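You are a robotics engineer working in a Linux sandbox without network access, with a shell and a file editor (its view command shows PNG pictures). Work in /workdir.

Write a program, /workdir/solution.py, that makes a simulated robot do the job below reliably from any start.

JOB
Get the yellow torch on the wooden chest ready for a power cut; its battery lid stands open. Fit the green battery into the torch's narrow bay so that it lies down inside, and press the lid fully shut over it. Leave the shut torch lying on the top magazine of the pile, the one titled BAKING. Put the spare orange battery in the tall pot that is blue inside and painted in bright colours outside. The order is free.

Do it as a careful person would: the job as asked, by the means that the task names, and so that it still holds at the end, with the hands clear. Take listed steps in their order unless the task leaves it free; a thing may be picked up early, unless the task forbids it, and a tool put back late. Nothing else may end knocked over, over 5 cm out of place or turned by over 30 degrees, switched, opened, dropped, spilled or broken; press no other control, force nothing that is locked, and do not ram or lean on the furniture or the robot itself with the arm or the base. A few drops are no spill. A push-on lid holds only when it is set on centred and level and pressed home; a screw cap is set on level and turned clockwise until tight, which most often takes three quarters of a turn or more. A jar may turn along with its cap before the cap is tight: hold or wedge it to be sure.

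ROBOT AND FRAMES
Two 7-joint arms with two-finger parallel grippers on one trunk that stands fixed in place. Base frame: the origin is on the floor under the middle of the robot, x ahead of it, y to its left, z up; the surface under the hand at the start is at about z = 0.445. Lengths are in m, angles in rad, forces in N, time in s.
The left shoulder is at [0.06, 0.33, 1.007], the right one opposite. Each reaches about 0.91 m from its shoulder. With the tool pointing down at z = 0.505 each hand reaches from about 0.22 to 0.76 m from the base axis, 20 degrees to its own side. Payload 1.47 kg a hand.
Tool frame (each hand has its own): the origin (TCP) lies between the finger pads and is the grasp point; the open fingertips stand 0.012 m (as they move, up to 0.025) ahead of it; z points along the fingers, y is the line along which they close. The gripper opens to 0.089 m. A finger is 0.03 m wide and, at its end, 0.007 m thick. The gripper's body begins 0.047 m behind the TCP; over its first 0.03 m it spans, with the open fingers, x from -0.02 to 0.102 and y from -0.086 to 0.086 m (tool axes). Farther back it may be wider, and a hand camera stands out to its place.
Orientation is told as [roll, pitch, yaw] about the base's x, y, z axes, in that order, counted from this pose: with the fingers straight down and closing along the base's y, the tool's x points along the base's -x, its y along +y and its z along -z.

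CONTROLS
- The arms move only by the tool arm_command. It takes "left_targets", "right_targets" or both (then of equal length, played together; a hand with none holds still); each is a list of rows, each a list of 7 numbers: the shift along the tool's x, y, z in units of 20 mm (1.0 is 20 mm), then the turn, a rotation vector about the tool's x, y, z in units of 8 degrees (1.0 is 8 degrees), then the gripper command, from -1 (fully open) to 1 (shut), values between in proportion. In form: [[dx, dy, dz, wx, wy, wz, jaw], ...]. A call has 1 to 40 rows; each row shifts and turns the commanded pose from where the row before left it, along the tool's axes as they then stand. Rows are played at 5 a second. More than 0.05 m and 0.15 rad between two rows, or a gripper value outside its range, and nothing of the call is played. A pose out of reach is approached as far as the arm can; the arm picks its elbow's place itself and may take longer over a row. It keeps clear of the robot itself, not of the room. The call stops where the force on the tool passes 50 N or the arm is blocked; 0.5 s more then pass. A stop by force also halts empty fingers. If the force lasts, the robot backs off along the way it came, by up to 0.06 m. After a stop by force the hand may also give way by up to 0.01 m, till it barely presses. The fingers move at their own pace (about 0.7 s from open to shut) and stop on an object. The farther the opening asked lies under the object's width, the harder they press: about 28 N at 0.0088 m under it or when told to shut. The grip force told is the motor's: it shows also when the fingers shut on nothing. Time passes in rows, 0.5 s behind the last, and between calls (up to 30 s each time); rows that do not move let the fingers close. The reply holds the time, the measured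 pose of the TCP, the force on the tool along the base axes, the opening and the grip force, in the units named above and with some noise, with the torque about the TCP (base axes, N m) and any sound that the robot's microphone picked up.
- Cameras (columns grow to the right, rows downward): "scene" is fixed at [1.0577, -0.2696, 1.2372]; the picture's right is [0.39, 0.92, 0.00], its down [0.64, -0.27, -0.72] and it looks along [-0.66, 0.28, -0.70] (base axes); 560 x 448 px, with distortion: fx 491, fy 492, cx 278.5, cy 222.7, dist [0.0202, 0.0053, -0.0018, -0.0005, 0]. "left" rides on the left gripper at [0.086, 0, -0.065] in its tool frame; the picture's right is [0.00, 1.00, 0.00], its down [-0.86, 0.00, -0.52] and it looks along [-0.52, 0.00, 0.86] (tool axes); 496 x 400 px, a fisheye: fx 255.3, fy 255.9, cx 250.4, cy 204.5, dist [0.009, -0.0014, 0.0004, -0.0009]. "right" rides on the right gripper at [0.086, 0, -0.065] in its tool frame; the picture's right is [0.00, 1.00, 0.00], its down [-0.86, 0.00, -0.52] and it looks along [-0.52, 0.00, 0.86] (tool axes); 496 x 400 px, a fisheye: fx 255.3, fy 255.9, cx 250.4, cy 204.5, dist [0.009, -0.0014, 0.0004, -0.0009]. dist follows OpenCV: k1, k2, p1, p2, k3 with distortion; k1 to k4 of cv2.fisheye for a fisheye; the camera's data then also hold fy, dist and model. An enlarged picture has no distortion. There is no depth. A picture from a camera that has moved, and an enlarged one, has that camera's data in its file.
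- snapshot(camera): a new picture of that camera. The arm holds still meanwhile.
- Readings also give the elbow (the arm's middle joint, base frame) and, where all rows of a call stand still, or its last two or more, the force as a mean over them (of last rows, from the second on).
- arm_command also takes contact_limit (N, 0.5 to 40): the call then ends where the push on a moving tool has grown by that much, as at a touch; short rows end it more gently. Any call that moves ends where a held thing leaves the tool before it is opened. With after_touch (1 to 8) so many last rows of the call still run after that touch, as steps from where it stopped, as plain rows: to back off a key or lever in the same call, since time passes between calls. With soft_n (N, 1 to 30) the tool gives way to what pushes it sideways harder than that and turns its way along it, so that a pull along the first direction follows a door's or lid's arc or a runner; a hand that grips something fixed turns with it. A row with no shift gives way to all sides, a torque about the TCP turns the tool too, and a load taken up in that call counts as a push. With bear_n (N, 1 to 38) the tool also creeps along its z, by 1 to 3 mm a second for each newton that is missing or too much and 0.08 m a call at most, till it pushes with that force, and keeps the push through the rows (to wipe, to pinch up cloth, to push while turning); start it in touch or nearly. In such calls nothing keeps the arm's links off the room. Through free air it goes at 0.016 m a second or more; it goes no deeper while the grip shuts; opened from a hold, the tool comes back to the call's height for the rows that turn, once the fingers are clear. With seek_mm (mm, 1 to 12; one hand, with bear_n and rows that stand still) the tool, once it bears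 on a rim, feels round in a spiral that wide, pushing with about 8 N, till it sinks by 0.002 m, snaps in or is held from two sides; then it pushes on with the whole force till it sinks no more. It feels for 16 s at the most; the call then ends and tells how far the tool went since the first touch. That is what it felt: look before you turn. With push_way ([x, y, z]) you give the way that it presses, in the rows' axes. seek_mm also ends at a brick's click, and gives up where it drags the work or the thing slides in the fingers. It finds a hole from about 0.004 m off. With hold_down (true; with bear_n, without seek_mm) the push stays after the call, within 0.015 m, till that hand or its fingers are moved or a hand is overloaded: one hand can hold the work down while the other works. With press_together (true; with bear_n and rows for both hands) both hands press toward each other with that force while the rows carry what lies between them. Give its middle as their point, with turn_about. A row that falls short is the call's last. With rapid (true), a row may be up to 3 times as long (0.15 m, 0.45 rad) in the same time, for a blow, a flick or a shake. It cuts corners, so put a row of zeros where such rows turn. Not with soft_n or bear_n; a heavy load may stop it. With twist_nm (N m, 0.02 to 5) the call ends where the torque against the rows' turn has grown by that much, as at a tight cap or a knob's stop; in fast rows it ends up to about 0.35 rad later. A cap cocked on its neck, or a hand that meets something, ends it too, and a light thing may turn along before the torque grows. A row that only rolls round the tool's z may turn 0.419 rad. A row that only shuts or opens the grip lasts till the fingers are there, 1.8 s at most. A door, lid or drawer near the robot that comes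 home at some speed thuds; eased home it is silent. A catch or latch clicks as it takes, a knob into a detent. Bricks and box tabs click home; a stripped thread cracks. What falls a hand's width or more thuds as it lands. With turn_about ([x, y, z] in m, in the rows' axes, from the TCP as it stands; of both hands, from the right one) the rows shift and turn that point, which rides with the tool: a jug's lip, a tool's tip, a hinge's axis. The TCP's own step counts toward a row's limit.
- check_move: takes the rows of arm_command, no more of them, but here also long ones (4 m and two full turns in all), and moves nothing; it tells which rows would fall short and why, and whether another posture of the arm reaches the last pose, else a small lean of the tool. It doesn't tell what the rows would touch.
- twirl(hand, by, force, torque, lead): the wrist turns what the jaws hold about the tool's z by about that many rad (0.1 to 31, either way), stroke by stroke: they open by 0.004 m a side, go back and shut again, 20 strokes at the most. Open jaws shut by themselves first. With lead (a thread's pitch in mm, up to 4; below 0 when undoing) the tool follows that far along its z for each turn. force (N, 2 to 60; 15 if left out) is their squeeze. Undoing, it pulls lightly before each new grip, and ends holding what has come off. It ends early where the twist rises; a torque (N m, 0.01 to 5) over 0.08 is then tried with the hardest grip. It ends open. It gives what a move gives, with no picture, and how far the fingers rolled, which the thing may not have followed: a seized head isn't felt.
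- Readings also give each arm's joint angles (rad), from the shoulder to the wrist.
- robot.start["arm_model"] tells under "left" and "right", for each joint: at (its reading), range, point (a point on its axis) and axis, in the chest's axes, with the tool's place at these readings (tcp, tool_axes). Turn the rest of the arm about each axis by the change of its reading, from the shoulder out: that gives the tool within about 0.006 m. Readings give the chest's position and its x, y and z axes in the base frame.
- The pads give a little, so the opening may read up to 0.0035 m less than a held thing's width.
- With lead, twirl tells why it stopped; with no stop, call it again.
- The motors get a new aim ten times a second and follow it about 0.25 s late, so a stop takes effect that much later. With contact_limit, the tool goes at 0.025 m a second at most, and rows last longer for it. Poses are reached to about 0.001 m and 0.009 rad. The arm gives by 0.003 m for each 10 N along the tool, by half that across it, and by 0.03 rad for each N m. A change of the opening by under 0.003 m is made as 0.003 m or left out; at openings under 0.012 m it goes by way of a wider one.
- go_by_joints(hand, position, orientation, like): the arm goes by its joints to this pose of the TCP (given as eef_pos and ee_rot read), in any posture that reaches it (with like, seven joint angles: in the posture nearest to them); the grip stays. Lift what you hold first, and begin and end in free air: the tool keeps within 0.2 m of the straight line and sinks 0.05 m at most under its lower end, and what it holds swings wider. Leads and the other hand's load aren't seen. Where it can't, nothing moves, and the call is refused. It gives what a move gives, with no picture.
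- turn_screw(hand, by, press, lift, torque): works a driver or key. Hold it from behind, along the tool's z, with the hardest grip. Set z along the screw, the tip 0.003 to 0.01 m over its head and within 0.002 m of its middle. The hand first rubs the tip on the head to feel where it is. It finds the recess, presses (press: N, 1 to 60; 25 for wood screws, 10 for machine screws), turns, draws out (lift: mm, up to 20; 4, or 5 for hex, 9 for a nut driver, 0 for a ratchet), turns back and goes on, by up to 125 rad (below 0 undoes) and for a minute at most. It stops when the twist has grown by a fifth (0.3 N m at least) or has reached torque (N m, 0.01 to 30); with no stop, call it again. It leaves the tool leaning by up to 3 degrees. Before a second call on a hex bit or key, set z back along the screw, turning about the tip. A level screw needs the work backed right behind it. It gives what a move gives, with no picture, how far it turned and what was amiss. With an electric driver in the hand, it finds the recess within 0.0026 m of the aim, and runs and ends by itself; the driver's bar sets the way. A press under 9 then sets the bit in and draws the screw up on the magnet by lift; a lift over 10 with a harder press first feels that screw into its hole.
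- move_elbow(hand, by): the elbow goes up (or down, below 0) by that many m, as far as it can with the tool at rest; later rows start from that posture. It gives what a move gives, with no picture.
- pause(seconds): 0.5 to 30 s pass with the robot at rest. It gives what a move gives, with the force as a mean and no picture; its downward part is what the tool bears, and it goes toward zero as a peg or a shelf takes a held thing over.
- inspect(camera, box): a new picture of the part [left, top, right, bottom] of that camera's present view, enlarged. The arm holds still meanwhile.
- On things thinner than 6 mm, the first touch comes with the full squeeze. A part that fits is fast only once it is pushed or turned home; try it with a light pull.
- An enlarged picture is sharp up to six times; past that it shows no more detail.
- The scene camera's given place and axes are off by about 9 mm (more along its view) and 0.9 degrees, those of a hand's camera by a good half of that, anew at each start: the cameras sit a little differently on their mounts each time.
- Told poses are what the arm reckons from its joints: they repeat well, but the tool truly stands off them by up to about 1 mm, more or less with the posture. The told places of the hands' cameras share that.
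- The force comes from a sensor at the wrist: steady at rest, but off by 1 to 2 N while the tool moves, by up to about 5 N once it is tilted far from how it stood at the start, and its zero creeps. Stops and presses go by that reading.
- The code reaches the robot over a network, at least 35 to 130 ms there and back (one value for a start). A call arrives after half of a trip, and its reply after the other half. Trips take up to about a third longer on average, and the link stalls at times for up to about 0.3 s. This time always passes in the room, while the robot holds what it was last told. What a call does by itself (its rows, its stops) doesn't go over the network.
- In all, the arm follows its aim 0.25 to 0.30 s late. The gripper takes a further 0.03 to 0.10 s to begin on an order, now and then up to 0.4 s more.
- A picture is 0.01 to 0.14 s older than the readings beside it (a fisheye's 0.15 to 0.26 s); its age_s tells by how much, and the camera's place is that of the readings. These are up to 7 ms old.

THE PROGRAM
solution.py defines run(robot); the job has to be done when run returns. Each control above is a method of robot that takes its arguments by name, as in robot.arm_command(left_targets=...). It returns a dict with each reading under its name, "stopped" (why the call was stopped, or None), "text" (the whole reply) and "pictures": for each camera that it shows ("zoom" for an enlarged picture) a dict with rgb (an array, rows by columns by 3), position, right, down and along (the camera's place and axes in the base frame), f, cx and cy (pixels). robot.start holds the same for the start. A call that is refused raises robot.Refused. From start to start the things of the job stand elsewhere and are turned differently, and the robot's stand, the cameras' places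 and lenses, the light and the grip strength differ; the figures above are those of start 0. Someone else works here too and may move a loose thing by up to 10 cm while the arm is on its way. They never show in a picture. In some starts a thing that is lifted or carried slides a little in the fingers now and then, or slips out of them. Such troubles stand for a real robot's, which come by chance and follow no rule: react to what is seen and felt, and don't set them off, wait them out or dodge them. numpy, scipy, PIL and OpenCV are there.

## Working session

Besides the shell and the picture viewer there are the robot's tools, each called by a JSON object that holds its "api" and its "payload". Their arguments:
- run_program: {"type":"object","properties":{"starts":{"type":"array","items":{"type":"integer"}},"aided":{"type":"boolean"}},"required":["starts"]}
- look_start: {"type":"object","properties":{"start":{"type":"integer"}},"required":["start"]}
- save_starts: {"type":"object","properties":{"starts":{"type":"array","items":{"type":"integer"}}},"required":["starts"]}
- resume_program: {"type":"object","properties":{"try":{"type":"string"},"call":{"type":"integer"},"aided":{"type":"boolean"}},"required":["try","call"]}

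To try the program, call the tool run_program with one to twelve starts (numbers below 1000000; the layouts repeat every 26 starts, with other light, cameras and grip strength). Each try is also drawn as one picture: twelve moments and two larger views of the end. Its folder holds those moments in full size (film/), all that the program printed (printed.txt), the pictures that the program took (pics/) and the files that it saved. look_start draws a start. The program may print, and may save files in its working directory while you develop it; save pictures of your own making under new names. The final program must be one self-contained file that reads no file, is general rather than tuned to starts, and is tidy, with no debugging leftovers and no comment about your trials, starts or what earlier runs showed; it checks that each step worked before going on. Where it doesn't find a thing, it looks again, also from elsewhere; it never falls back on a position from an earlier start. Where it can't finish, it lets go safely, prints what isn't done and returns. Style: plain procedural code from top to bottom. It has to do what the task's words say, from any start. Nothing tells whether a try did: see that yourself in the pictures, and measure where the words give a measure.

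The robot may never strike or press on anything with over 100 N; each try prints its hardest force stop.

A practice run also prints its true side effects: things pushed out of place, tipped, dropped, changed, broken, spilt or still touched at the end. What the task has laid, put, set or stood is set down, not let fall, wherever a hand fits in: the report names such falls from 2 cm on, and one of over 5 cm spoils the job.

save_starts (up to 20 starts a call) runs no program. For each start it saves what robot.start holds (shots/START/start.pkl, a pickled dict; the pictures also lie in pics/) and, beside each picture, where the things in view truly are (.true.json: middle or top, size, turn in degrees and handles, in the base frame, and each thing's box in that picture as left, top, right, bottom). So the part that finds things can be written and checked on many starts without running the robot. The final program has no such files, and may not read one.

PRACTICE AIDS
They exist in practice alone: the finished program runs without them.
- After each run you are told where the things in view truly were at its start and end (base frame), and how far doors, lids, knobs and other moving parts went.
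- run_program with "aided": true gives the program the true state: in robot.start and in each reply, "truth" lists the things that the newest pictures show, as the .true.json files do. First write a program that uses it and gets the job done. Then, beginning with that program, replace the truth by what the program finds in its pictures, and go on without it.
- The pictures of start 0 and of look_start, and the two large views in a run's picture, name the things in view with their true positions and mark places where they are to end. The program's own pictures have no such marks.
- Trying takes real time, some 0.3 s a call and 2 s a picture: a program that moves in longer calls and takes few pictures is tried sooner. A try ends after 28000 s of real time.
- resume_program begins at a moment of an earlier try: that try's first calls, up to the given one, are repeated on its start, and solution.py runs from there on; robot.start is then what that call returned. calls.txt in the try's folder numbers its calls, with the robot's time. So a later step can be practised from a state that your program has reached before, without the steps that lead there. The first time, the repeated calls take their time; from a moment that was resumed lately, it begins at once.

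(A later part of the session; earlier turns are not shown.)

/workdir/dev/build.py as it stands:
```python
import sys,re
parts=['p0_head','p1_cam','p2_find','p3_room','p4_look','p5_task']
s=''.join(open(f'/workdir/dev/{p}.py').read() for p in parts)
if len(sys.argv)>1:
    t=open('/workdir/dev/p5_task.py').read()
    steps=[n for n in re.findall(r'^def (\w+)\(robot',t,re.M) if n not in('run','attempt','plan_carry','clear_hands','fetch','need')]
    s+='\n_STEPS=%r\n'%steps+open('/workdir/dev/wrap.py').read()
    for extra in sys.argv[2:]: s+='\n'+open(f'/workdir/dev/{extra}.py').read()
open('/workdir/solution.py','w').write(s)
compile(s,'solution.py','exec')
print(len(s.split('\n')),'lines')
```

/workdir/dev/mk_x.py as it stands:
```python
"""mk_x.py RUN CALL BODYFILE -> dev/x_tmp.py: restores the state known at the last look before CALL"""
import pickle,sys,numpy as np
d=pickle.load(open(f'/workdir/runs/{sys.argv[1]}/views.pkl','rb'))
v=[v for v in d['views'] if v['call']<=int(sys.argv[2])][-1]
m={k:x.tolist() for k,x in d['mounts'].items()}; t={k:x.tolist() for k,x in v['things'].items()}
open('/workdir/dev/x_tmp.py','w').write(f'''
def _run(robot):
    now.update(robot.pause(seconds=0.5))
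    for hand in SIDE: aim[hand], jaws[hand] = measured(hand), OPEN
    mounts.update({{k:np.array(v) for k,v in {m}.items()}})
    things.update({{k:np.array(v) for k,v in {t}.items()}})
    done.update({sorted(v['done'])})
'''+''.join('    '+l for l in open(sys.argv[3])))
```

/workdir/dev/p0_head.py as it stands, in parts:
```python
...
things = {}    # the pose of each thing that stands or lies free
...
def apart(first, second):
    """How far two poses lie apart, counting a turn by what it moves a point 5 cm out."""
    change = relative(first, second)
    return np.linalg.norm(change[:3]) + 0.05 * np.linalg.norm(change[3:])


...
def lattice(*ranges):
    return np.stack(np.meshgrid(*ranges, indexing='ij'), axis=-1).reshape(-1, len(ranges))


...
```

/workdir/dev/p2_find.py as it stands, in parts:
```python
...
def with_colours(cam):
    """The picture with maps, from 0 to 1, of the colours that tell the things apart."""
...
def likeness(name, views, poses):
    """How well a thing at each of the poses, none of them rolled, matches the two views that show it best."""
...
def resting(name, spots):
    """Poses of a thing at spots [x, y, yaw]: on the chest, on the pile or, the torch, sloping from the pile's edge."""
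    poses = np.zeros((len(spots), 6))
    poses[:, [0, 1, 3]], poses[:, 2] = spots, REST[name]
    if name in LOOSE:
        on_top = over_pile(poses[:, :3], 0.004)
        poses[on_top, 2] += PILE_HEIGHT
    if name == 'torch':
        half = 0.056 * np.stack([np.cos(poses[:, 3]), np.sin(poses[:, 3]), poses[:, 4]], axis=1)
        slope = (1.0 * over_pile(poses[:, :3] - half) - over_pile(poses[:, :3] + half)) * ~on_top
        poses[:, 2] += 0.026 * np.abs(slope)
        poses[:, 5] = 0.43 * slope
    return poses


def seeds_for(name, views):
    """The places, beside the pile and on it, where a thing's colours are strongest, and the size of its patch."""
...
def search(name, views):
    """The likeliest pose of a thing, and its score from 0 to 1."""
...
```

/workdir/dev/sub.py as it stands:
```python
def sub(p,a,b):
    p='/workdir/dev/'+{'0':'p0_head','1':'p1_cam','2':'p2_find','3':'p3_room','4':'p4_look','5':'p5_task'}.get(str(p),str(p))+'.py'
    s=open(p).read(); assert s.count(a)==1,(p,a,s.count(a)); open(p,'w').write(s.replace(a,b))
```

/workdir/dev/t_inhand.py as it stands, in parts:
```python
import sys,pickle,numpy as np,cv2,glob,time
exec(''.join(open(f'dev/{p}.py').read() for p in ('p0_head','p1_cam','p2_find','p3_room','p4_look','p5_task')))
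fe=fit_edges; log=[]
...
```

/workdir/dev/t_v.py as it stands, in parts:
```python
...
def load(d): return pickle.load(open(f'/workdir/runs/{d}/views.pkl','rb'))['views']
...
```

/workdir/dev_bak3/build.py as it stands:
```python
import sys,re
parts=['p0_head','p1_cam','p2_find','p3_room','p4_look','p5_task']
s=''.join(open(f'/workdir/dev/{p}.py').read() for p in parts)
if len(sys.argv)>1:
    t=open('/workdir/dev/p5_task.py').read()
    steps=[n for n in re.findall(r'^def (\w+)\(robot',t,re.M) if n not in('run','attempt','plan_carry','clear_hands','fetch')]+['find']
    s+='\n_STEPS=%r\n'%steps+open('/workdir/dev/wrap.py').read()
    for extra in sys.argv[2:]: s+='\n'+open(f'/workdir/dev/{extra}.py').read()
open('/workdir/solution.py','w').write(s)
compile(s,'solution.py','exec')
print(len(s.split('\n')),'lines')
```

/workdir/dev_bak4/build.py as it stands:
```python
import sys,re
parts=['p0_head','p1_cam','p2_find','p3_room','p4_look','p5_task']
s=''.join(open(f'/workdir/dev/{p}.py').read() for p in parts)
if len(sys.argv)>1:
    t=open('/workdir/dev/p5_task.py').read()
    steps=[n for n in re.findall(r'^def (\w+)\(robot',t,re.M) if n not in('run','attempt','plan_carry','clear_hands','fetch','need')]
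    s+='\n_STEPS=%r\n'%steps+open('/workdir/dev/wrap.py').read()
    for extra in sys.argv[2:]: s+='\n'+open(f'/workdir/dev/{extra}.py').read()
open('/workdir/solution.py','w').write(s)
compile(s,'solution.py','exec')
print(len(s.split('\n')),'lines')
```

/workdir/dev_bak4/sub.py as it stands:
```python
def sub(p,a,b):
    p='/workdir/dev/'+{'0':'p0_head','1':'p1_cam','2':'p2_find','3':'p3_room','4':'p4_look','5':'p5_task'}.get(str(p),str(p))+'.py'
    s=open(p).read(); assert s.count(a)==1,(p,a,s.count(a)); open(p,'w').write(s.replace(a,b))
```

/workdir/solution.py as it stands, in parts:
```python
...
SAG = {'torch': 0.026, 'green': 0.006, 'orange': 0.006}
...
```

{"api": "resume_program", "payload": {"try": "036_start43", "call": 122, "aided": true}}

```text
start 43: the program ran to its end; ended at 697 s after 378 calls; force stops 0; side effects: torch was dropped, not set down; picture: runs/037_start43/film.png
truly, at the start (base frame, m): rechargeable battery middle [0.71, -0.048, 0.461], turned 12.0 degrees; battery bay of the torch top [0.5, -0.036, 0.45], turned -7.0 degrees; battery lid of the torch middle [0.506, 0.013, 0.532], turned to 100.0 degrees (shut 0.0, open 100.0); torch middle [0.498, -0.056, 0.473], turned -7.0 degrees; magazine middle [0.407, 0.194, 0.479], turned 91.0 degrees; rechargeable battery middle [0.691, -0.224, 0.461], turned 9.0 degrees; painted pot middle [0.369, -0.252, 0.52], turned -13.0 degrees; torch switch middle [0.493, -0.094, 0.51], turned to -0.0 degrees (shut 0.0, open 50.0); chest lid middle [0.54, 0.14, 0.428], turned to -0.0 degrees (shut 0.0, open 98.0); magazine middle [0.407, 0.189, 0.471], turned 98.0 degrees; magazine middle [0.407, 0.187, 0.464], turned 90.0 degrees; magazine middle [0.407, 0.194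, 0.456], turned 96.0 degrees; magazine middle [0.407, 0.19, 0.449], turned 94.0 degrees
truly, at the end (base frame, m): battery bay of the torch top [0.457, 0.023, 0.464], turned -179.0 degrees; battery lid of the torch middle [0.457, 0.011, 0.502], turned to -0.0 degrees (shut 0.0, open 100.0); torch middle [0.457, 0.034, 0.492], turned -179.0 degrees; magazine middle [0.406, 0.198, 0.479], turned 91.0 degrees; painted pot middle [0.369, -0.252, 0.52], turned -13.0 degrees; disc player remote eject key middle [0.394, 0.54, 0.466], slid to -0.0 (shut 0.0, open 0.002); disc player remote middle [0.412, 0.54, 0.455], turned 90.0 degrees; disc player remote stop key middle [0.36, 0.54, 0.466], slid to -0.0 (shut 0.0, open 0.002); tv remote mute key middle [0.374, 0.45, 0.466], slid to -0.0 (shut 0.0, open 0.002); tv remote middle [0.392, 0.45, 0.455], turned 90.0 degrees; disc player remote play key middle [0.324, 0.54, 0.466], slid to -0.0 (shut 0.0, open 0.002); tv remote channel up key middle [0.34, 0.45, 0.466], slid to -0.0 (shut 0.0, open 0.002); tv remote power key middle [0.304, 0.45, 0.466], slid to -0.0 (shut 0.0, open 0.002); magazine middle [0.407, 0.189, 0.471], turned 98.0 degrees; magazine middle [0.407, 0.194, 0.456], turned 96.0 degrees; magazine middle [0.407, 0.187, 0.464], turned 90.0 degrees
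truly, parts that move: battery lid of the torch turns from 0 (shut) to 100 (open) degrees: 100 at the start, -0 to 100 on the way, -0 at the end; torch switch turns from 0 (shut) to 50 (open) degrees: -0 at the start, -0 to 0.2 on the way, -0 at the end; chest lid turns from 0 (shut) to 98 (open) degrees: -0 at the start, -0 to -0 on the way, -0 at the end; tv remote mute key slides from 0 (shut) to 2 (open) mm: -0 at the start, -0 to -0 on the way, -0 at the end; tv remote channel up key slides from 0 (shut) to 2 (open) mm: -0 at the start, -0 to -0 on the way, -0 at the end; tv remote power key slides from 0 (shut) to 2 (open) mm: -0 at the start, -0 to -0 on the way, -0 at the end; disc player remote eject key slides from 0 (shut) to 2 (open) mm: -0 at the start, -0 to -0 on the way, -0 at the end; disc player remote stop key slides from 0 (shut) to 2 (open) mm: -0 at the start, -0 to -0 on the way, -0 at the end
lay_torch: the torch is not where it was
lay_torch: the torch is not where it was
lay_torch: the torch is not where it was
```

```bash
cd /workdir; grep "####\|!!" runs/037_start43/log.txt | cut -c1-260
```

```text
 166.2 #### drop -0.05 0
 195.9 #### result -0.05 0 r[0.462, 0.046, 0.491]/8.0/30 lid -0.0 t[0.46, 0.025, 0.491]/1.0/18 r[0.365, -0.251, 0.465]/1.0/0 p[0.369, -0.252, 0.52]/-13.0/0 [([0.407, 0.195, 0.479], 91.0)]
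 218.1 #### drop -0.02 0
 270.2 #### result -0.02 0 r[0.46, 0.057, 0.493]/9.0/31 lid -0.0 t[0.459, 0.036, 0.493]/1.0/20 r[0.365, -0.251, 0.465]/1.0/0 p[0.369, -0.252, 0.52]/-13.0/0 [([0.406, 0.197, 0.479], 91.0)]
 292.1 #### drop -0.005 0
 338.9 #### err the torch slipped out of the fingers
 366.9 #### drop -0.05 1
 424.5 #### result -0.05 1 r[0.455, 0.017, 0.479]/172.0/30 lid -0.0 t[0.457, 0.034, 0.492]/-179.0/19 r[0.365, -0.251, 0.465]/1.0/0 p[0.369, -0.252, 0.52]/-13.0/0 [([0.406, 0.198, 0.479], 91.0)]
 448.4 #### drop -0.02 1
 481.0 !! approach the torch is not where it was
 481.0 !! pick_up the torch is not where it was
 481.0 #### err the torch is not where it was
 506.4 #### drop -0.005 1
 516.4 !! approach the torch is not where it was
 516.4 !! pick_up the torch is not where it was
 516.4 #### err the torch is not where it was
 541.6 #### drop 0.015 0
 551.4 !! approach the torch is not where it was
 551.4 !! pick_up the torch is not where it was
 551.4 #### err the torch is not where it was
 576.6 #### drop 0.015 1
 586.4 !! approach the torch is not where it was
 586.4 !! pick_up the torch is not where it was
 586.4 #### err the torch is not where it was
 621.5 !! approach the torch is not where it was
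 621.5 !! pick_up the torch is not where it was
 621.5 !! lay_torch the torch is not where it was
 656.5 !! approach the torch is not where it was
 656.5 !! pick_up the torch is not where it was
 656.5 !! lay_torch the torch is not where it was
 691.7 !! approach the torch is not where it was
 691.7 !! pick_up the torch is not where it was
 691.7 !! lay_torch the torch is not where it was
```

```bash
cd /workdir; grep "search torch\|plan \|!! app\|####" runs/037_start43/log.txt | cut -c1-190 | head -60; grep -n "truth" runs/037_start43/log.txt | tail -3 | cut -c1-80; python - <<'E'
import pickle,cv2,numpy as np
d=pickle.load(open('runs/037_start43/views.pkl','rb'))
V=[v for v in d['views'] if 478<v['clock']<482 or 514<v['clock']<517]
print([(v['call'],v['clock']) for v in V])
cv2.imwrite('dev/m1.png',np.hstack([v['cam']['rgb'][...,::-1] for v in V[:3]]))
E
```

```text
 166.2 #### drop -0.05 0
 170.8   plan torch ('left', '[8.0 0.0 31.6 | -0.0 0.0 0.0]', 'end', '[457.5 46.0 514.1 | 90.0 0.0 0.0]') 0.0s
 176.2   search torch 1 0.92 [499.1 -52.3 445.0 | 82.5 0.0 0.0] err(0.7 -0.1 0.0 | -0.5) tilt 0 0.1s
 178.9   search torch 1 0.85 [497.6 -51.6 445.0 | 84.4 0.0 0.0] err(1.3 1.6 0.0 | 1.4) tilt 0 0.1s
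 195.9 #### result -0.05 0 r[0.462, 0.046, 0.491]/8.0/30 lid -0.0 t[0.46, 0.025, 0.491]/1.0/18 r[0.365, -0.251, 0.465]/1.0/0 p[0.369, -0.252, 0.52]/-13.0/0 [([0.407, 0.195, 0.479], 91.0)]
 218.1 #### drop -0.02 0
 241.0   search torch 4 0.85 [462.3 36.7 471.0 | 90.0 0.0 -24.6] err(11.6 -2.5 8.0 | -1.0) tilt 18 0.6s
 245.6   plan torch ('left', '[8.0 0.0 31.6 | -0.0 0.0 0.0]', 'end', '[457.5 76.0 514.1 | 90.0 0.0 0.0]') 0.0s
 250.7   search torch 1 0.93 [459.9 39.7 471.0 | 90.9 0.0 -24.6] err(14.7 -0.1 8.0 | -0.1) tilt 18 0.2s
 253.2   search torch 1 0.83 [460.3 38.1 471.0 | 91.9 0.0 -24.6] err(13.1 -0.5 8.0 | 0.9) tilt 18 0.2s
 270.2 #### result -0.02 0 r[0.46, 0.057, 0.493]/9.0/31 lid -0.0 t[0.459, 0.036, 0.493]/1.0/20 r[0.365, -0.251, 0.465]/1.0/0 p[0.369, -0.252, 0.52]/-13.0/0 [([0.406, 0.197, 0.479], 91.0)]
 292.1 #### drop -0.005 0
 315.2   search torch 4 0.86 [460.2 47.4 471.0 | 90.5 0.0 -24.6] err(11.3 -1.4 6.0 | -0.5) tilt 20 0.6s
 319.9   plan torch ('left', '[8.0 0.0 31.6 | -0.0 0.0 0.0]', 'end', '[457.5 91.0 514.1 | 90.0 0.0 0.0]') 0.0s
 325.1   search torch 1 0.94 [459.7 50.0 471.0 | 91.4 0.0 -24.6] err(14.0 -1.0 6.0 | 0.4) tilt 20 0.2s
 327.5   search torch 1 0.84 [457.9 49.6 471.0 | 92.3 0.0 -24.6] err(13.6 0.9 6.0 | 1.3) tilt 20 0.2s
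 338.9 #### err the torch slipped out of the fingers
 366.9 #### drop -0.05 1
 389.8   search torch 4 0.85 [459.5 42.2 471.0 | 98.4 0.0 -24.6] err(11.0 -2.3 7.0 | -0.6) tilt 20 0.5s
 394.4   plan torch ('left', '[8.0 0.0 31.6 | -0.0 0.0 0.0]', 'end', '[457.5 30.0 514.1 | 270.0 0.0 0.0]') 0.0s
 399.7   search torch 1 0.95 [459.1 44.5 471.0 | 98.9 0.0 -24.6] err(13.3 -2.2 7.0 | -0.1) tilt 20 0.2s
 403.5   search torch 1 0.84 [459.9 44.1 471.0 | 97.5 0.0 -24.6] err(12.8 -2.9 7.0 | -1.5) tilt 20 0.1s
 424.5 #### result -0.05 1 r[0.455, 0.017, 0.479]/172.0/30 lid -0.0 t[0.457, 0.034, 0.492]/-179.0/19 r[0.365, -0.251, 0.465]/1.0/0 p[0.369, -0.252, 0.52]/-13.0/0 [([0.406, 0.198, 0.479], 91.
 448.4 #### drop -0.02 1
 471.3   search torch 4 0.80 [457.9 46.3 471.0 | 271.4 0.0 24.6] err(-12.2 1.2 7.0 | 0.4) tilt 19 0.6s
 475.9   plan torch ('left', '[8.0 0.0 31.6 | -0.0 0.0 0.0]', 'end', '[457.5 60.0 514.1 | 270.0 0.0 0.0]') 0.0s
 481.0   search torch 1 0.87 [458.7 27.8 445.0 | 271.9 0.0 0.0] err(6.3 1.6 -19.0 | 0.9) tilt 19 0.1s
 481.0 !! approach the torch is not where it was
 481.0 #### err the torch is not where it was
 506.4   search torch 4 0.81 [457.0 46.0 471.0 | 272.8 0.0 24.6] err(-11.9 0.2 7.0 | 1.8) tilt 19 0.6s
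 506.4 #### drop -0.005 1
 511.1   plan torch ('left', '[8.0 0.0 31.6 | -0.0 0.0 0.0]', 'end', '[457.5 75.0 514.1 | 270.0 0.0 0.0]') 0.0s
 516.4   search torch 1 0.87 [459.3 27.7 445.0 | 270.0 0.0 0.0] err(6.3 2.2 -19.0 | -1.0) tilt 19 0.1s
 516.4 !! approach the torch is not where it was
 516.4 #### err the torch is not where it was
 541.6   search torch 4 0.80 [458.0 46.0 471.0 | 271.4 0.0 24.6] err(-12.0 1.2 7.0 | 0.4) tilt 19 0.6s
 541.6 #### drop 0.015 0
 546.3   plan torch ('left', '[8.0 0.0 31.6 | -0.0 0.0 0.0]', 'end', '[457.5 111.0 514.1 | 90.0 0.0 0.0]') 0.0s
 551.4   search torch 1 0.87 [459.1 27.3 445.0 | 270.0 0.0 0.0] err(6.8 2.0 -19.0 | -1.0) tilt 19 0.1s
 551.4 !! approach the torch is not where it was
 551.4 #### err the torch is not where it was
 576.6   search torch 4 0.80 [457.1 45.5 471.0 | 272.3 0.0 24.6] err(-11.5 0.3 7.0 | 1.3) tilt 19 0.5s
 576.6 #### drop 0.015 1
 581.3   plan torch ('left', '[8.0 0.0 31.6 | -0.0 0.0 0.0]', 'end', '[457.5 95.0 514.1 | 270.0 0.0 0.0]') 0.0s
 586.4   search torch 1 0.87 [459.1 27.8 445.0 | 271.4 0.0 0.0] err(6.3 2.0 -19.0 | 0.4) tilt 19 0.1s
 586.4 !! approach the torch is not where it was
 586.4 #### err the torch is not where it was
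 611.6   search torch 4 0.82 [458.2 46.3 471.0 | 270.9 0.0 24.6] err(-12.3 1.4 7.0 | -0.1) tilt 19 0.6s
 616.3   plan torch ('left', '[8.0 0.0 31.6 | -0.0 0.0 0.0]', 'end', '[407.9 187.5 514.1 | 272.8 0.0 0.0]') 0.0s
 621.5   search torch 1 0.87 [459.1 27.9 445.0 | 271.4 0.0 0.0] err(6.2 2.0 -19.0 | 0.4) tilt 19 0.1s
 621.5 !! approach the torch is not where it was
 646.6   search torch 4 0.80 [457.3 45.2 471.0 | 271.9 0.0 24.6] err(-11.2 0.5 7.0 | 0.9) tilt 19 0.5s
 651.3   plan torch ('left', '[8.0 0.0 31.6 | -0.0 0.0 0.0]', 'end', '[407.9 187.5 514.1 | 272.8 0.0 0.0]') 0.0s
 656.5   search torch 1 0.87 [459.0 27.4 445.0 | 270.5 0.0 0.0] err(6.7 1.8 -19.0 | -0.5) tilt 19 0.1s
 656.5 !! approach the torch is not where it was
 681.9   search torch 4 0.80 [457.3 44.7 471.0 | 271.9 0.0 24.6] err(-10.7 0.5 7.0 | 0.9) tilt 19 0.6s
 686.6   plan torch ('left', '[8.0 0.0 31.6 | -0.0 0.0 0.0]', 'end', '[407.9 187.5 514.1 | 272.8 0.0 0.0]') 0.0s
 691.7   search torch 1 0.87 [458.7 27.8 445.0 | 271.4 0.0 0.0] err(6.2 1.6 -19.0 | 0.4) tilt 19 0.1s
 691.7 !! approach the torch is not where it was
332: 677.6    #365 truth r[0.455, 0.017, 0.479]/172.0/30 lid -0.0 t[0.457, 0.034
334: 681.9    #369 truth r[0.455, 0.017, 0.479]/172.0/30 lid -0.0 t[0.457, 0.034
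344: 691.7    #376 truth r[0.455, 0.017, 0.479]/172.0/30 lid -0.0 t[0.457, 0.034
[(226, 481.0), (251, 516.4)]
```

View /workdir/dev/m1.png

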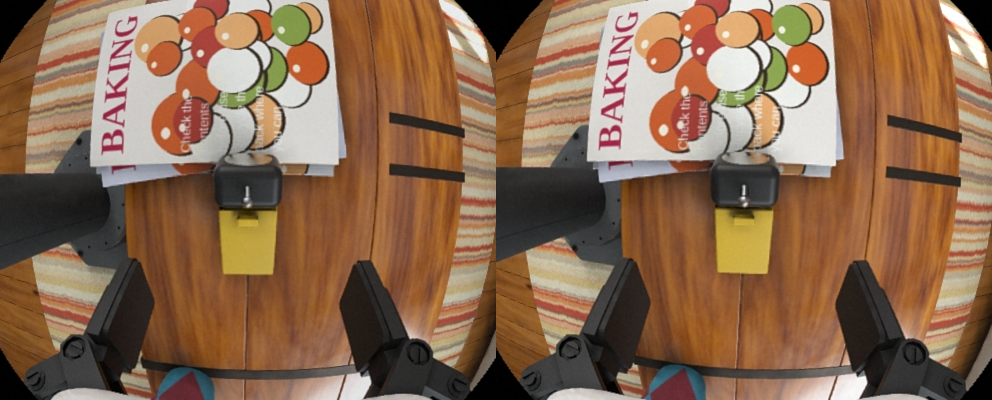

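```bash
cd /workdir; cat > dev/t_slope.py <<'E'
import sys,pickle,numpy as np,cv2,glob,time
src=''.join(open(f'dev/{p}.py').read() for p in ('p0_head','p1_cam','p2_find','p3_room','p4_look','p5_task'))
d=pickle.load(open('runs/037_start43/views.pkl','rb'))
for z,p in ((0.026,0.43),(0.023,0.38),(0.021,0.34)):
    exec(src.replace('0.026 * np.abs(slope)',f'{z} * np.abs(slope)').replace('0.43 * slope',f'{p} * slope'))
    V=d['views']; print(z,p)
    for t in (241,315,390,471):
        S=[v for v in V if v['call']!=int(v['call']) or v['pose'][0]>5]; S=[v for v in S if abs(v['clock']-t)<1]
        things.clear(); things.update(S[0]['things'])
        pose,sc=search('torch',[with_colours(v['cam']) for v in S]); out=[np.round(pose[[0,1,2]]*1e3),round(sc,2)]
        for v in [v for v in V if t+1<v['clock']<t+15 and v['pose'][0]<5]:
            view=with_colours(v['cam']); q,s=search('torch',[view])
            out+=['| known %.2f best %.2f apart %.0f'%(likeness('torch',[view],pose[None])[0],s,1e3*apart(pose,q))]
            if apart(pose,q)<0.015: pose=q
        print(*out)
E
python dev/t_slope.py
```

```text
0.026 0.43
[462.  37. 471.] 0.85 | known 0.83 best 0.93 apart 5 | known 0.80 best 0.83 apart 2
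[460.  47. 471.] 0.86 | known 0.83 best 0.94 apart 4 | known 0.81 best 0.84 apart 3
[460.  42. 471.] 0.85 | known 0.88 best 0.95 apart 3 | known 0.82 best 0.84 apart 2
[458.  46. 471.] 0.8 | known 0.00 best 0.87 apart 53
0.023 0.38
[462.  35. 468.] 0.85 | known 0.87 best 0.94 apart 5 | known 0.85 best 0.87 apart 1
[461.  46. 468.] 0.86 | known 0.84 best 0.95 apart 6 | known 0.84 best 0.86 apart 3
[460.  42. 468.] 0.84 | known 0.89 best 0.95 apart 3 | known 0.83 best 0.86 apart 2
[458.  45. 468.] 0.84 | known 0.68 best 0.87 apart 48
0.021 0.34
[462.  35. 466.] 0.84 | known 0.87 best 0.94 apart 3 | known 0.83 best 0.87 apart 6
[461.  45. 466.] 0.85 | known 0.84 best 0.95 apart 6 | known 0.82 best 0.85 apart 2
[460.  41. 466.] 0.82 | known 0.86 best 0.95 apart 4 | known 0.82 best 0.85 apart 5
[458.  45. 466.] 0.87 | known 0.78 best 0.87 apart 44
```

```bash
cd /workdir; python - <<'E'
import sys; sys.path.insert(0,'dev')
from sub import sub
sub(2,'''def search(name, views):
    """The likeliest pose of a thing, and its score from 0 to 1."""
    seeds, size = seeds_for(name, views)
    yaws = {'pot': [0.0], 'pile': np.arange(12) * np.pi / 12}.get(name, np.arange(24) * np.pi / 12)
    best, best_score = np.zeros(6), 0.0
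    for seed in seeds:
        step = np.array([size / 9, size / 9, 0 if name == 'pot' else np.pi / 12])
        poses = resting(name, lattice(*(middle + step[0] * np.arange(-5, 6) for middle in seed), yaws))
        for _ in range(6):
            scores = likeness(name, views, poses)
            pose, score = poses[scores.argmax()], scores.max()
            if score < 0.6 * best_score:
                break
            step = step / 2
            poses = resting(name, pose[[0, 1, 3]] + step * lattice(*[np.arange(-2, 3)] * 3))
        if score > best_score:
            best, best_score = pose, score
    return best, best_score
''','''def narrow_down(name, views, pose, spacing):
    """The likeliest pose of a thing near a given one, found by ever finer steps, and its score."""
    step = np.array([spacing, spacing, 0 if name == 'pot' else np.pi / 12])
    for _ in range(5):
        step = step / 2
        poses = resting(name, pose[[0, 1, 3]] + step * lattice(*[np.arange(-2, 3)] * 3))
        scores = likeness(name, views, poses)
        pose = poses[scores.argmax()]
    return pose, scores.max()


def search(name, views):
    """The likeliest pose of a thing, and its score from 0 to 1."""
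    seeds, size = seeds_for(name, views)
    yaws = {'pot': [0.0], 'pile': np.arange(12) * np.pi / 12}.get(name, np.arange(24) * np.pi / 12)
    best, best_score = np.zeros(6), 0.0
    for seed in seeds:
        poses = resting(name, lattice(*(middle + size / 9 * np.arange(-5, 6) for middle in seed), yaws))
        scores = likeness(name, views, poses)
        if scores.max() > 0.6 * best_score:
            pose, score = narrow_down(name, views, poses[scores.argmax()], size / 9)
            if score > best_score:
                best, best_score = pose, score
    return best, best_score
''')
sub(2,"0.026 * np.abs(slope)","0.023 * np.abs(slope)")
sub(2,"0.43 * slope","0.37 * slope")
sub(4,'''    pose, score = search(name, [view])
    in_place''','''    pose, score = search(name, [view])
    if apart(things[name], pose) > tolerance:
        near, near_score = narrow_down(name, [view], things[name], 0.006)
        if near_score > 0.9 * score:
            pose, score = near, near_score
    in_place''')
E
sed -i "s/for z,p in .*/for z,p in ((0,0),):/; s/likeness('torch',\[view\],pose\[None\])\[0\]/narrow_down('torch',[view],pose,.006)[1]/" dev/t_slope.py; python dev/t_slope.py
sed -i "s/for d, turn in .*/for d, turn in ((-0.05, 1), (-0.02, 1), (-0.005, 1), (0.005, 0), (0.015, 0), (0.015, 1), (-0.065, 1), (-0.035, 0)):/" dev/b_edge.txt; python dev/mk_x.py 036_start43 122 dev/b_edge.txt && python dev/build.py dev x_tmp
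```

```text
0 0
[462.  35. 468.] 0.84 | known 0.94 best 0.94 apart 5 | known 0.86 best 0.86 apart 0
[460.  46. 468.] 0.85 | known 0.93 best 0.95 apart 6 | known 0.86 best 0.86 apart 3
[461.  42. 468.] 0.84 | known 0.95 best 0.95 apart 2 | known 0.86 best 0.86 apart 2
[458.  44. 468.] 0.84 | known 0.87 best 0.87 apart 47
1568 lines
```

{"api": "resume_program", "payload": {"try": "036_start43", "call": 122, "aided": true}}

```text
start 43: the program crashed; ended at 596 s after 299 calls; force stops 0; side effects: none; picture: runs/038_start43/film.png
truly, at the start (base frame, m): rechargeable battery middle [0.71, -0.048, 0.461], turned 12.0 degrees; battery bay of the torch top [0.5, -0.036, 0.45], turned -7.0 degrees; battery lid of the torch middle [0.506, 0.013, 0.532], turned to 100.0 degrees (shut 0.0, open 100.0); torch middle [0.498, -0.056, 0.473], turned -7.0 degrees; magazine middle [0.407, 0.194, 0.479], turned 91.0 degrees; rechargeable battery middle [0.691, -0.224, 0.461], turned 9.0 degrees; painted pot middle [0.369, -0.252, 0.52], turned -13.0 degrees; torch switch middle [0.493, -0.094, 0.51], turned to -0.0 degrees (shut 0.0, open 50.0); chest lid middle [0.54, 0.14, 0.428], turned to -0.0 degrees (shut 0.0, open 98.0); magazine middle [0.407, 0.189, 0.471], turned 98.0 degrees; magazine middle [0.407, 0.187, 0.464], turned 90.0 degrees; magazine middle [0.407, 0.194, 0.456], turned 96.0 degrees; magazine middle [0.407, 0.19, 0.449], turned 94.0 degrees
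truly, at the end (base frame, m): battery bay of the torch top [0.458, 0.085, 0.487], turned -175.0 degrees; battery lid of the torch middle [0.458, 0.086, 0.528], turned to -0.0 degrees (shut 0.0, open 100.0); torch middle [0.456, 0.105, 0.51], turned -175.0 degrees; magazine middle [0.407, 0.195, 0.479], turned 91.0 degrees; painted pot middle [0.369, -0.252, 0.52], turned -13.0 degrees; torch switch middle [0.453, 0.143, 0.548], turned to -0.0 degrees (shut 0.0, open 50.0); magazine middle [0.407, 0.189, 0.471], turned 98.0 degrees; magazine middle [0.407, 0.187, 0.464], turned 90.0 degrees; magazine middle [0.407, 0.194, 0.456], turned 96.0 degrees; magazine middle [0.407, 0.19, 0.449], turned 94.0 degrees; chest lid middle [0.54, 0.14, 0.428], turned to -0.0 degrees (shut 0.0, open 98.0); tv remote mute key middle [0.374, 0.45, 0.466], slid to -0.0 (shut 0.0, open 0.002); tv remote middle [0.392, 0.45, 0.455], turned 90.0 degrees; tv remote channel up key middle [0.34, 0.45, 0.466], slid to -0.0 (shut 0.0, open 0.002); tv remote power key middle [0.304, 0.45, 0.466], slid to -0.0 (shut 0.0, open 0.002); chest hasp middle [0.792, 0.13, 0.339], turned to 0.0 degrees (shut 0.0, open 150.0)
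truly, parts that move: battery lid of the torch turns from 0 (shut) to 100 (open) degrees: 100 at the start, -0 to 100 on the way, -0 at the end; torch switch turns from 0 (shut) to 50 (open) degrees: -0 at the start, -0 to 0.1 on the way, -0 at the end; chest lid turns from 0 (shut) to 98 (open) degrees: -0 at the start, -0 to -0 on the way, -0 at the end; disc player remote eject key slides from 0 (shut) to 2 (open) mm: -0 at the start, -0 to -0 on the way, -0 at the end; disc player remote stop key slides from 0 (shut) to 2 (open) mm: -0 at the start, -0 to -0 on the way, -0 at the end; tv remote mute key slides from 0 (shut) to 2 (open) mm: -0 at the start, -0 to -0 on the way, -0 at the end; disc player remote play key slides from 0 (shut) to 2 (open) mm: -0 at the start, -0 to -0 on the way, -0 at the end; tv remote channel up key slides from 0 (shut) to 2 (open) mm: -0 at the start, -0 to -0 on the way, -0 at the end
last):
  File "solution.py", line 1562, in _run
    rise(robot, hand); jaws[hand] = OPEN; move(robot, hand, at_height(aim[hand], 0.72)); v = look(robot, hand)
    ~~~~^^^^^^^^^^^^^
  File "solution.py", line 711, in rise
    move(robot, hand, at_height(aim[hand], height))
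    ~~~~^^^^^^^^^^^^^^^^^^^^^^^^^^^^^^^^^^^^^^^^^^^
  File "solution.py", line 683, in move
    follow(robot, hand, [unwound(hand, pose)], step)
    ~~~~~~^^^^^^^^^^^^^^^^^^^^^^^^^^^^^^^^^^^^^^^^^^
  File "solution.py", line 679, in follow
    check_arrival(hand)
    ~~~~~~~~~~~~~^^^^^^
  File "solution.py", line 667, in check_arrival
    raise RuntimeError(f'the {hand} hand fell short')
RuntimeError: the left hand fell short

During handling of the above exception, another exception occurred:

Traceback (most recent call last):
  File "solution.py", line 1540, in run
    try: _run(_Robot(robot))
         ~~~~^^^^^^^^^^^^^^^
  File "solution.py", line 1566, in _run
    _log('#### err', e); take_stock(robot)
                         ~~~~~~~~~~^^^^^^^
  File "solution.py", line 1532, in g
    try: return f(*a, **k)
                ~^^^^^^^^^
  File "solution.py", line 1419, in take_stock
    park_hands(robot)
    ~~~~~~~~~~^^^^^^^
  File "solution.py", line 1532, in g
    try: return f(*a, **k)
                ~^^^^^^^^^
  File "solution.py", line 1412, in park_hands
    clear_hands(robot)
    ~~~~~~~~~~~^^^^^^^
  File "solution.py", line 1408, in clear_hands
    let_go(robot, hand, jaws[hand] or np.clip(now[hand + '_opening'] + 0.02, 0.05, OPEN))
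    ~~~~~~^^^^^^^^^^^^^^^^^^^^^^^^^^^^^^^^^^^^^^^^^^^^^^^^^^^^^^^^^^^^^^^^^^^^^^^^^^^^^^^
  File "solution.py", line 1532, in g
    try: return f(*a, **k)
                ~^^^^^^^^^
  File "solution.py", line 991, in let_go
    move(robot, hand, at_height(aim[hand], aim[hand][2] + 0.04), 0.01)
    ~~~~^^^^^^^^^^^^^^^^^^^^^^^^^^^^^^^^^^^^^^^^^^^^^^^^^^^^^^^^^^^^^^
  File "solution.py", line 683, in move
    follow(robot, hand, [unwound(hand, pose)], step)
    ~~~~~~^^^^^^^^^^^^^^^^^^^^^^^^^^^^^^^^^^^^^^^^^^
  File "solution.py", line 679, in follow
    check_arrival(hand)
    ~~~~~~~~~~~~~^^^^^^
  File "solution.py", line 667, in check_arrival
    raise RuntimeError(f'the {hand} hand fell short')
RuntimeError: the left hand fell short
```

```bash
cd /workdir; grep "####\|!!" runs/038_start43/log.txt | sed 's/r\[[^]]*\]\S* //g' | cut -c1-200
```

```text
 166.2 #### drop -0.05 1
 193.9 #### err the left hand fell short
 233.2 #### drop -0.02 1
 263.1 #### result -0.02 1 lid -0.0 t[0.459, 0.042, 0.494]/-179.0/22 p[0.369, -0.252, 0.52]/-13.0/0 [([0.407, 0.195, 0.479], 91.0)]
 286.9 #### drop -0.005 1
 339.4 #### result -0.005 1 lid -0.0 t[0.458, 0.056, 0.498]/-180.0/26 p[0.369, -0.252, 0.52]/-13.0/0 [([0.407, 0.195, 0.479], 91.0)]
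 363.1 #### drop 0.005 0
 419.4 #### result 0.005 0 lid -0.0 t[0.455, 0.027, 0.492]/-5.0/19 p[0.369, -0.252, 0.52]/-13.0/0 [([0.407, 0.195, 0.479], 91.0)]
 442.1 #### drop 0.015 0
 494.6 #### result 0.015 0 lid -0.0 t[0.456, 0.102, 0.51]/-1.0/0 p[0.369, -0.252, 0.52]/-13.0/0 [([0.407, 0.195, 0.479], 91.0)]
 516.3 #### drop 0.015 1
 593.7 #### err the left hand fell short
 595.5 !! let_go the left hand fell short
 595.5 !! park_hands the left hand fell short
 595.5 !! take_stock the left hand fell short
```

```bash
cd /workdir; grep -B9 -A4 "#### err" runs/038_start43/log.txt | cut -c1-330
```

```text
 178.9    #11 truth lid -0.0 t[0.499, -0.053, 0.473]/-7.0/0 p[0.369, -0.252, 0.52]/-13.0/0
 178.9   search torch 1 0.85 [498.1 -52.4 445.0 | 84.8 0.0 0.0] err(0.5 1.0 0.0 | 1.8) tilt 0 0.1s
 180.0    #12 l n1 [498.8 -44.7 546.0 | 84.5 -0.2 0.0] F [0.0, 0.2, 0.1] w 0.084 q(17,72,26,86,-49,33,-26) 
 180.0 == grasp left torch
 184.2    #13 l n18 [499.4 -44.1 476.1 | 85.0 -0.1 -0.0] F [0.1, 0.2, 0.2] w 0.084 q(20,84,23,75,-49,31,-28) 
 186.0    #14 l n1 [499.2 -44.2 476.1 | 85.0 -0.1 -0.0] F [0.3, -0.1, 0.3] w 0.0552 q(20,84,23,75,-49,31,-28) 
 187.4    #15 l n4 [498.5 -44.1 500.4 | 85.0 -0.1 -0.1] F [-0.1, 0.2, -2.5] w 0.0552 q(19,80,25,79,-51,32,-26) 
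 188.5    #16 l n2 [498.6 -43.9 559.3 | 85.0 0.0 -0.1] F [0.1, 0.3, -2.1] w 0.0552 q(16,71,27,87,-50,35,-25) 
 193.9    #17 l n24 [459.8 25.6 562.3 | -80.9 0.0 0.0] F [0.1, 0.4, -2.5] w 0.0552 q(-16,83,54,103,-91,53,-175) 
 193.9 #### err the left hand fell short
 193.9 == take_stock
 193.9 == park_hands
 193.9 == put_down left
 193.9 == carry_low left
--
 576.4    #289 l n1 [458.4 110.3 583.8 | 87.1 0.0 0.0] F [0.1, 0.4, 0.0] w 0.084 q(0,54,22,118,-61,20,-20) 
 576.4 == grasp left torch
 580.6    #290 l n18 [458.8 110.8 514.0 | 87.1 0.0 0.0] F [0.2, 0.4, 0.0] w 0.084 q(5,66,16,109,-67,16,-16) 
 582.4    #291 l n1 [458.6 110.9 514.1 | 87.1 -0.1 0.1] F [-0.1, 0.5, 0.0] w 0.0557 q(5,66,16,109,-67,16,-15) 
 583.8    #292 l n4 [458.3 110.4 538.6 | 87.1 0.0 0.0] F [0.1, 0.4, -2.6] w 0.0557 q(3,62,18,112,-65,17,-17) 
 584.7    #293 l n1 [458.6 110.6 560.4 | 87.1 0.0 0.0] F [0.1, 0.2, -2.4] w 0.0557 q(2,58,20,115,-63,19,-18) 
 589.9    #294 l n24 [458.2 96.2 561.1 | -78.9 -0.1 0.0] F [0.1, 0.7, -2.9] w 0.0557 q(-20,73,45,112,-88,42,-176) 
 591.2    #295 l n1 [458.2 95.9 561.3 | -78.8 -0.1 -0.1] F [0.2, 0.3, 0.0] w 0.0656 q(-20,73,45,112,-87,42,-176) 
 593.7    #297 l n3 [457.2 96.2 577.5 | -78.9 0.3 0.1] F [0.1, 0.4, -0.2] w 0.0656 q(-23,73,49,114,-89,46,-175) 
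 593.7 #### err the left hand fell short
 593.7 == take_stock
 593.7 == park_hands
 593.7 == let_go left
 594.5    #298 l n1 [457.4 96.4 577.4 | -78.8 0.3 0.2] F [0.0, 0.4, -0.1] w 0.0656 q(-23,73,49,114,-89,46,-175) 
```

```bash
cd /workdir; cat runs/0[123]*/printed.txt | grep -v "^ \|Trace\|^$\|^{" | sed 's/^[a-z_]*: //' | cut -c1-70 | sort | uniq -c | sort -rn | head -40; python - <<'E'
import glob,re
for f in sorted(glob.glob('runs/0[23]*/log.txt')):
    q=[[int(v) for v in m.split(',')] for m in re.findall(r'q\((.*?)\)',open(f).read())]
    if q:
        m=max(abs(a[6]) for a in q)
        if m>160: print(f,m)
E
```

```text
     32 cannot see: torch
     28 The job is done.
     19 the torch is not where it was
     19 the right hand fell short
     14 the green lay where the fingers could not take it
     13 the fingers did not close on the torch
     11 the fingers had no room to take the green
     10 the right hand was stopped: stopped in row 8 (right hand): the force o
      9 cannot see: green
      7 the green slipped out of the fingers
      7 no free way to carry the green
      7 ['orange']
      7 ['green', 'lid', 'orange', 'torch']
      6 the orange slipped out of the fingers
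      6 <lambda>: the right hand was stopped: stopped in row 8 (right hand): t
      5 ok False
      5 cannot see: orange
      4 the right hand was stopped: stopped in row 7 (right hand): the force o
      4 the orange is not where it was
      3 the torch slipped out of the fingers
      3 the green battery has shifted in the fingers
      3 the green battery does not go down into the bay
      3 ok True
      3 cannot make out the bay
      2 the torch has moved
      2 the right hand finds no way
      2 the green is not where it was
      2 the fingers met something beside the torch
      2 the fingers had no room to take the torch
      2 the fingers did not close on the green
      2 nothing to set the green on
      2 case 3
      2 case 2
      2 case 1
      2 case 0
      2 a battery stood on end
      2 TypeError: can't multiply sequence by non-int of type 'numpy.bool'
      2 RuntimeError: the left hand fell short
      2 <lambda>: the right hand was stopped: stopped in row 7 (right hand): t
      1 the right hand was stopped: stopped in row 9 (right hand): the force o
runs/020_start37/log.txt 176
runs/021_start36/log.txt 176
runs/036_start44/log.txt 173
runs/038_start43/log.txt 176
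```

```bash
cd /workdir; grep -l "fell short" runs/*/printed.txt; grep -n "q(.*,-\?1[67][0-9])" runs/036_start44/log.txt | cut -c1-170; grep -n "plan " runs/036_start44/log.txt | cut -c1-170
```

```text
runs/015_start3/printed.txt
runs/015_start4/printed.txt
runs/017_start37/printed.txt
runs/019_start37/printed.txt
runs/038_start43/printed.txt
74:  95.0    #72 r n4 [674.7 -61.8 533.4 | 35.8 0.1 -12.0] F [-0.1, 0.0, 0.3] w 0.0501 q(-3,90,40,63,-67,35,-164) 
78:  97.2    #76 r n1 [674.5 -62.6 519.2 | 34.8 0.1 -12.1] F [-0.4, -0.4, -0.2] w 0.0501 q(-2,92,40,60,-66,35,-163) 
80: 100.2    #77 r n12 [675.3 -62.0 473.0 | 34.8 0.1 -12.1] F [0.1, -0.1, -0.1] w 0.0501 q(2,102,40,48,-64,34,-169) 
81: 101.7    #78 r n1 [675.1 -61.9 473.0 | 34.8 0.1 -12.1] F [0.0, 0.3, -0.1] w 0.0327 q(2,102,40,48,-64,34,-169) 
82: 103.1    #79 r n4 [675.0 -62.9 498.3 | 34.8 0.1 -12.0] F [0.0, 0.0, -1.0] w 0.0327 q(-0,96,39,56,-65,34,-166) 
183: 249.4    #178 l n33 [560.9 -70.6 661.2 | -52.0 0.0 0.1] F [0.1, -0.3, -0.1] w 0.0888 q(6,74,50,75,-60,59,-165) 
186: 252.0    #181 l n3 [557.8 -71.5 562.5 | -53.5 0.0 0.0] F [-0.2, -0.3, 0.0] w 0.084 q(11,87,47,65,-65,53,-168) 
189: 254.2    #184 l n1 [559.4 -70.0 547.3 | -52.6 -0.1 0.0] F [0.0, -0.3, 0.2] w 0.084 q(12,89,46,62,-65,52,-168) 
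191: 258.3    #185 l n18 [559.7 -69.7 477.1 | -52.6 -0.1 0.0] F [0.3, -0.4, 0.1] w 0.084 q(18,101,44,46,-63,50,-173) 
192: 260.0    #186 l n1 [560.0 -69.9 477.4 | -52.6 -0.1 -0.1] F [0.4, -0.2, 1.0] w 0.0549 q(18,101,44,46,-63,50,-173) 
193: 261.5    #187 l n4 [560.2 -70.0 501.7 | -52.6 -0.1 -0.1] F [0.4, -0.1, -2.4] w 0.0549 q(16,96,44,53,-63,50,-171) 
29:  45.1   plan orange ('right', '[0.0 0.0 13.5 | 180.0 0.0 0.0]', 'end', '[344.7 -316.7 569.0 | -120.0 0.0 0.0]') 0.0s
68:  89.5   plan green ('right', '[-2.9 0.0 13.6 | -0.0 0.0 -12.0]', 'end', '[584.4 -242.8 511.2 | -5.1 0.0 -12.0]') 0.0s
132: 165.6   plan torch ('right', '[10.8 -0.6 31.9 | -0.0 5.0 22.0]', 'end', '[483.8 248.9 514.5 | -88.6 0.0 22.0]') 0.3s
180: 242.0   plan torch ('left', '[8.0 0.0 31.6 | -0.0 0.0 0.0]', 'end', '[483.4 267.7 514.1 | 91.4 0.0 0.0]') 0.0s
```

```bash
cd /workdir; python dev/build.py && cp solution.py final_v3.py; awk 'length>120' solution.py; python dev/build.py dev
```

```text
1461 lines
1542 lines
```

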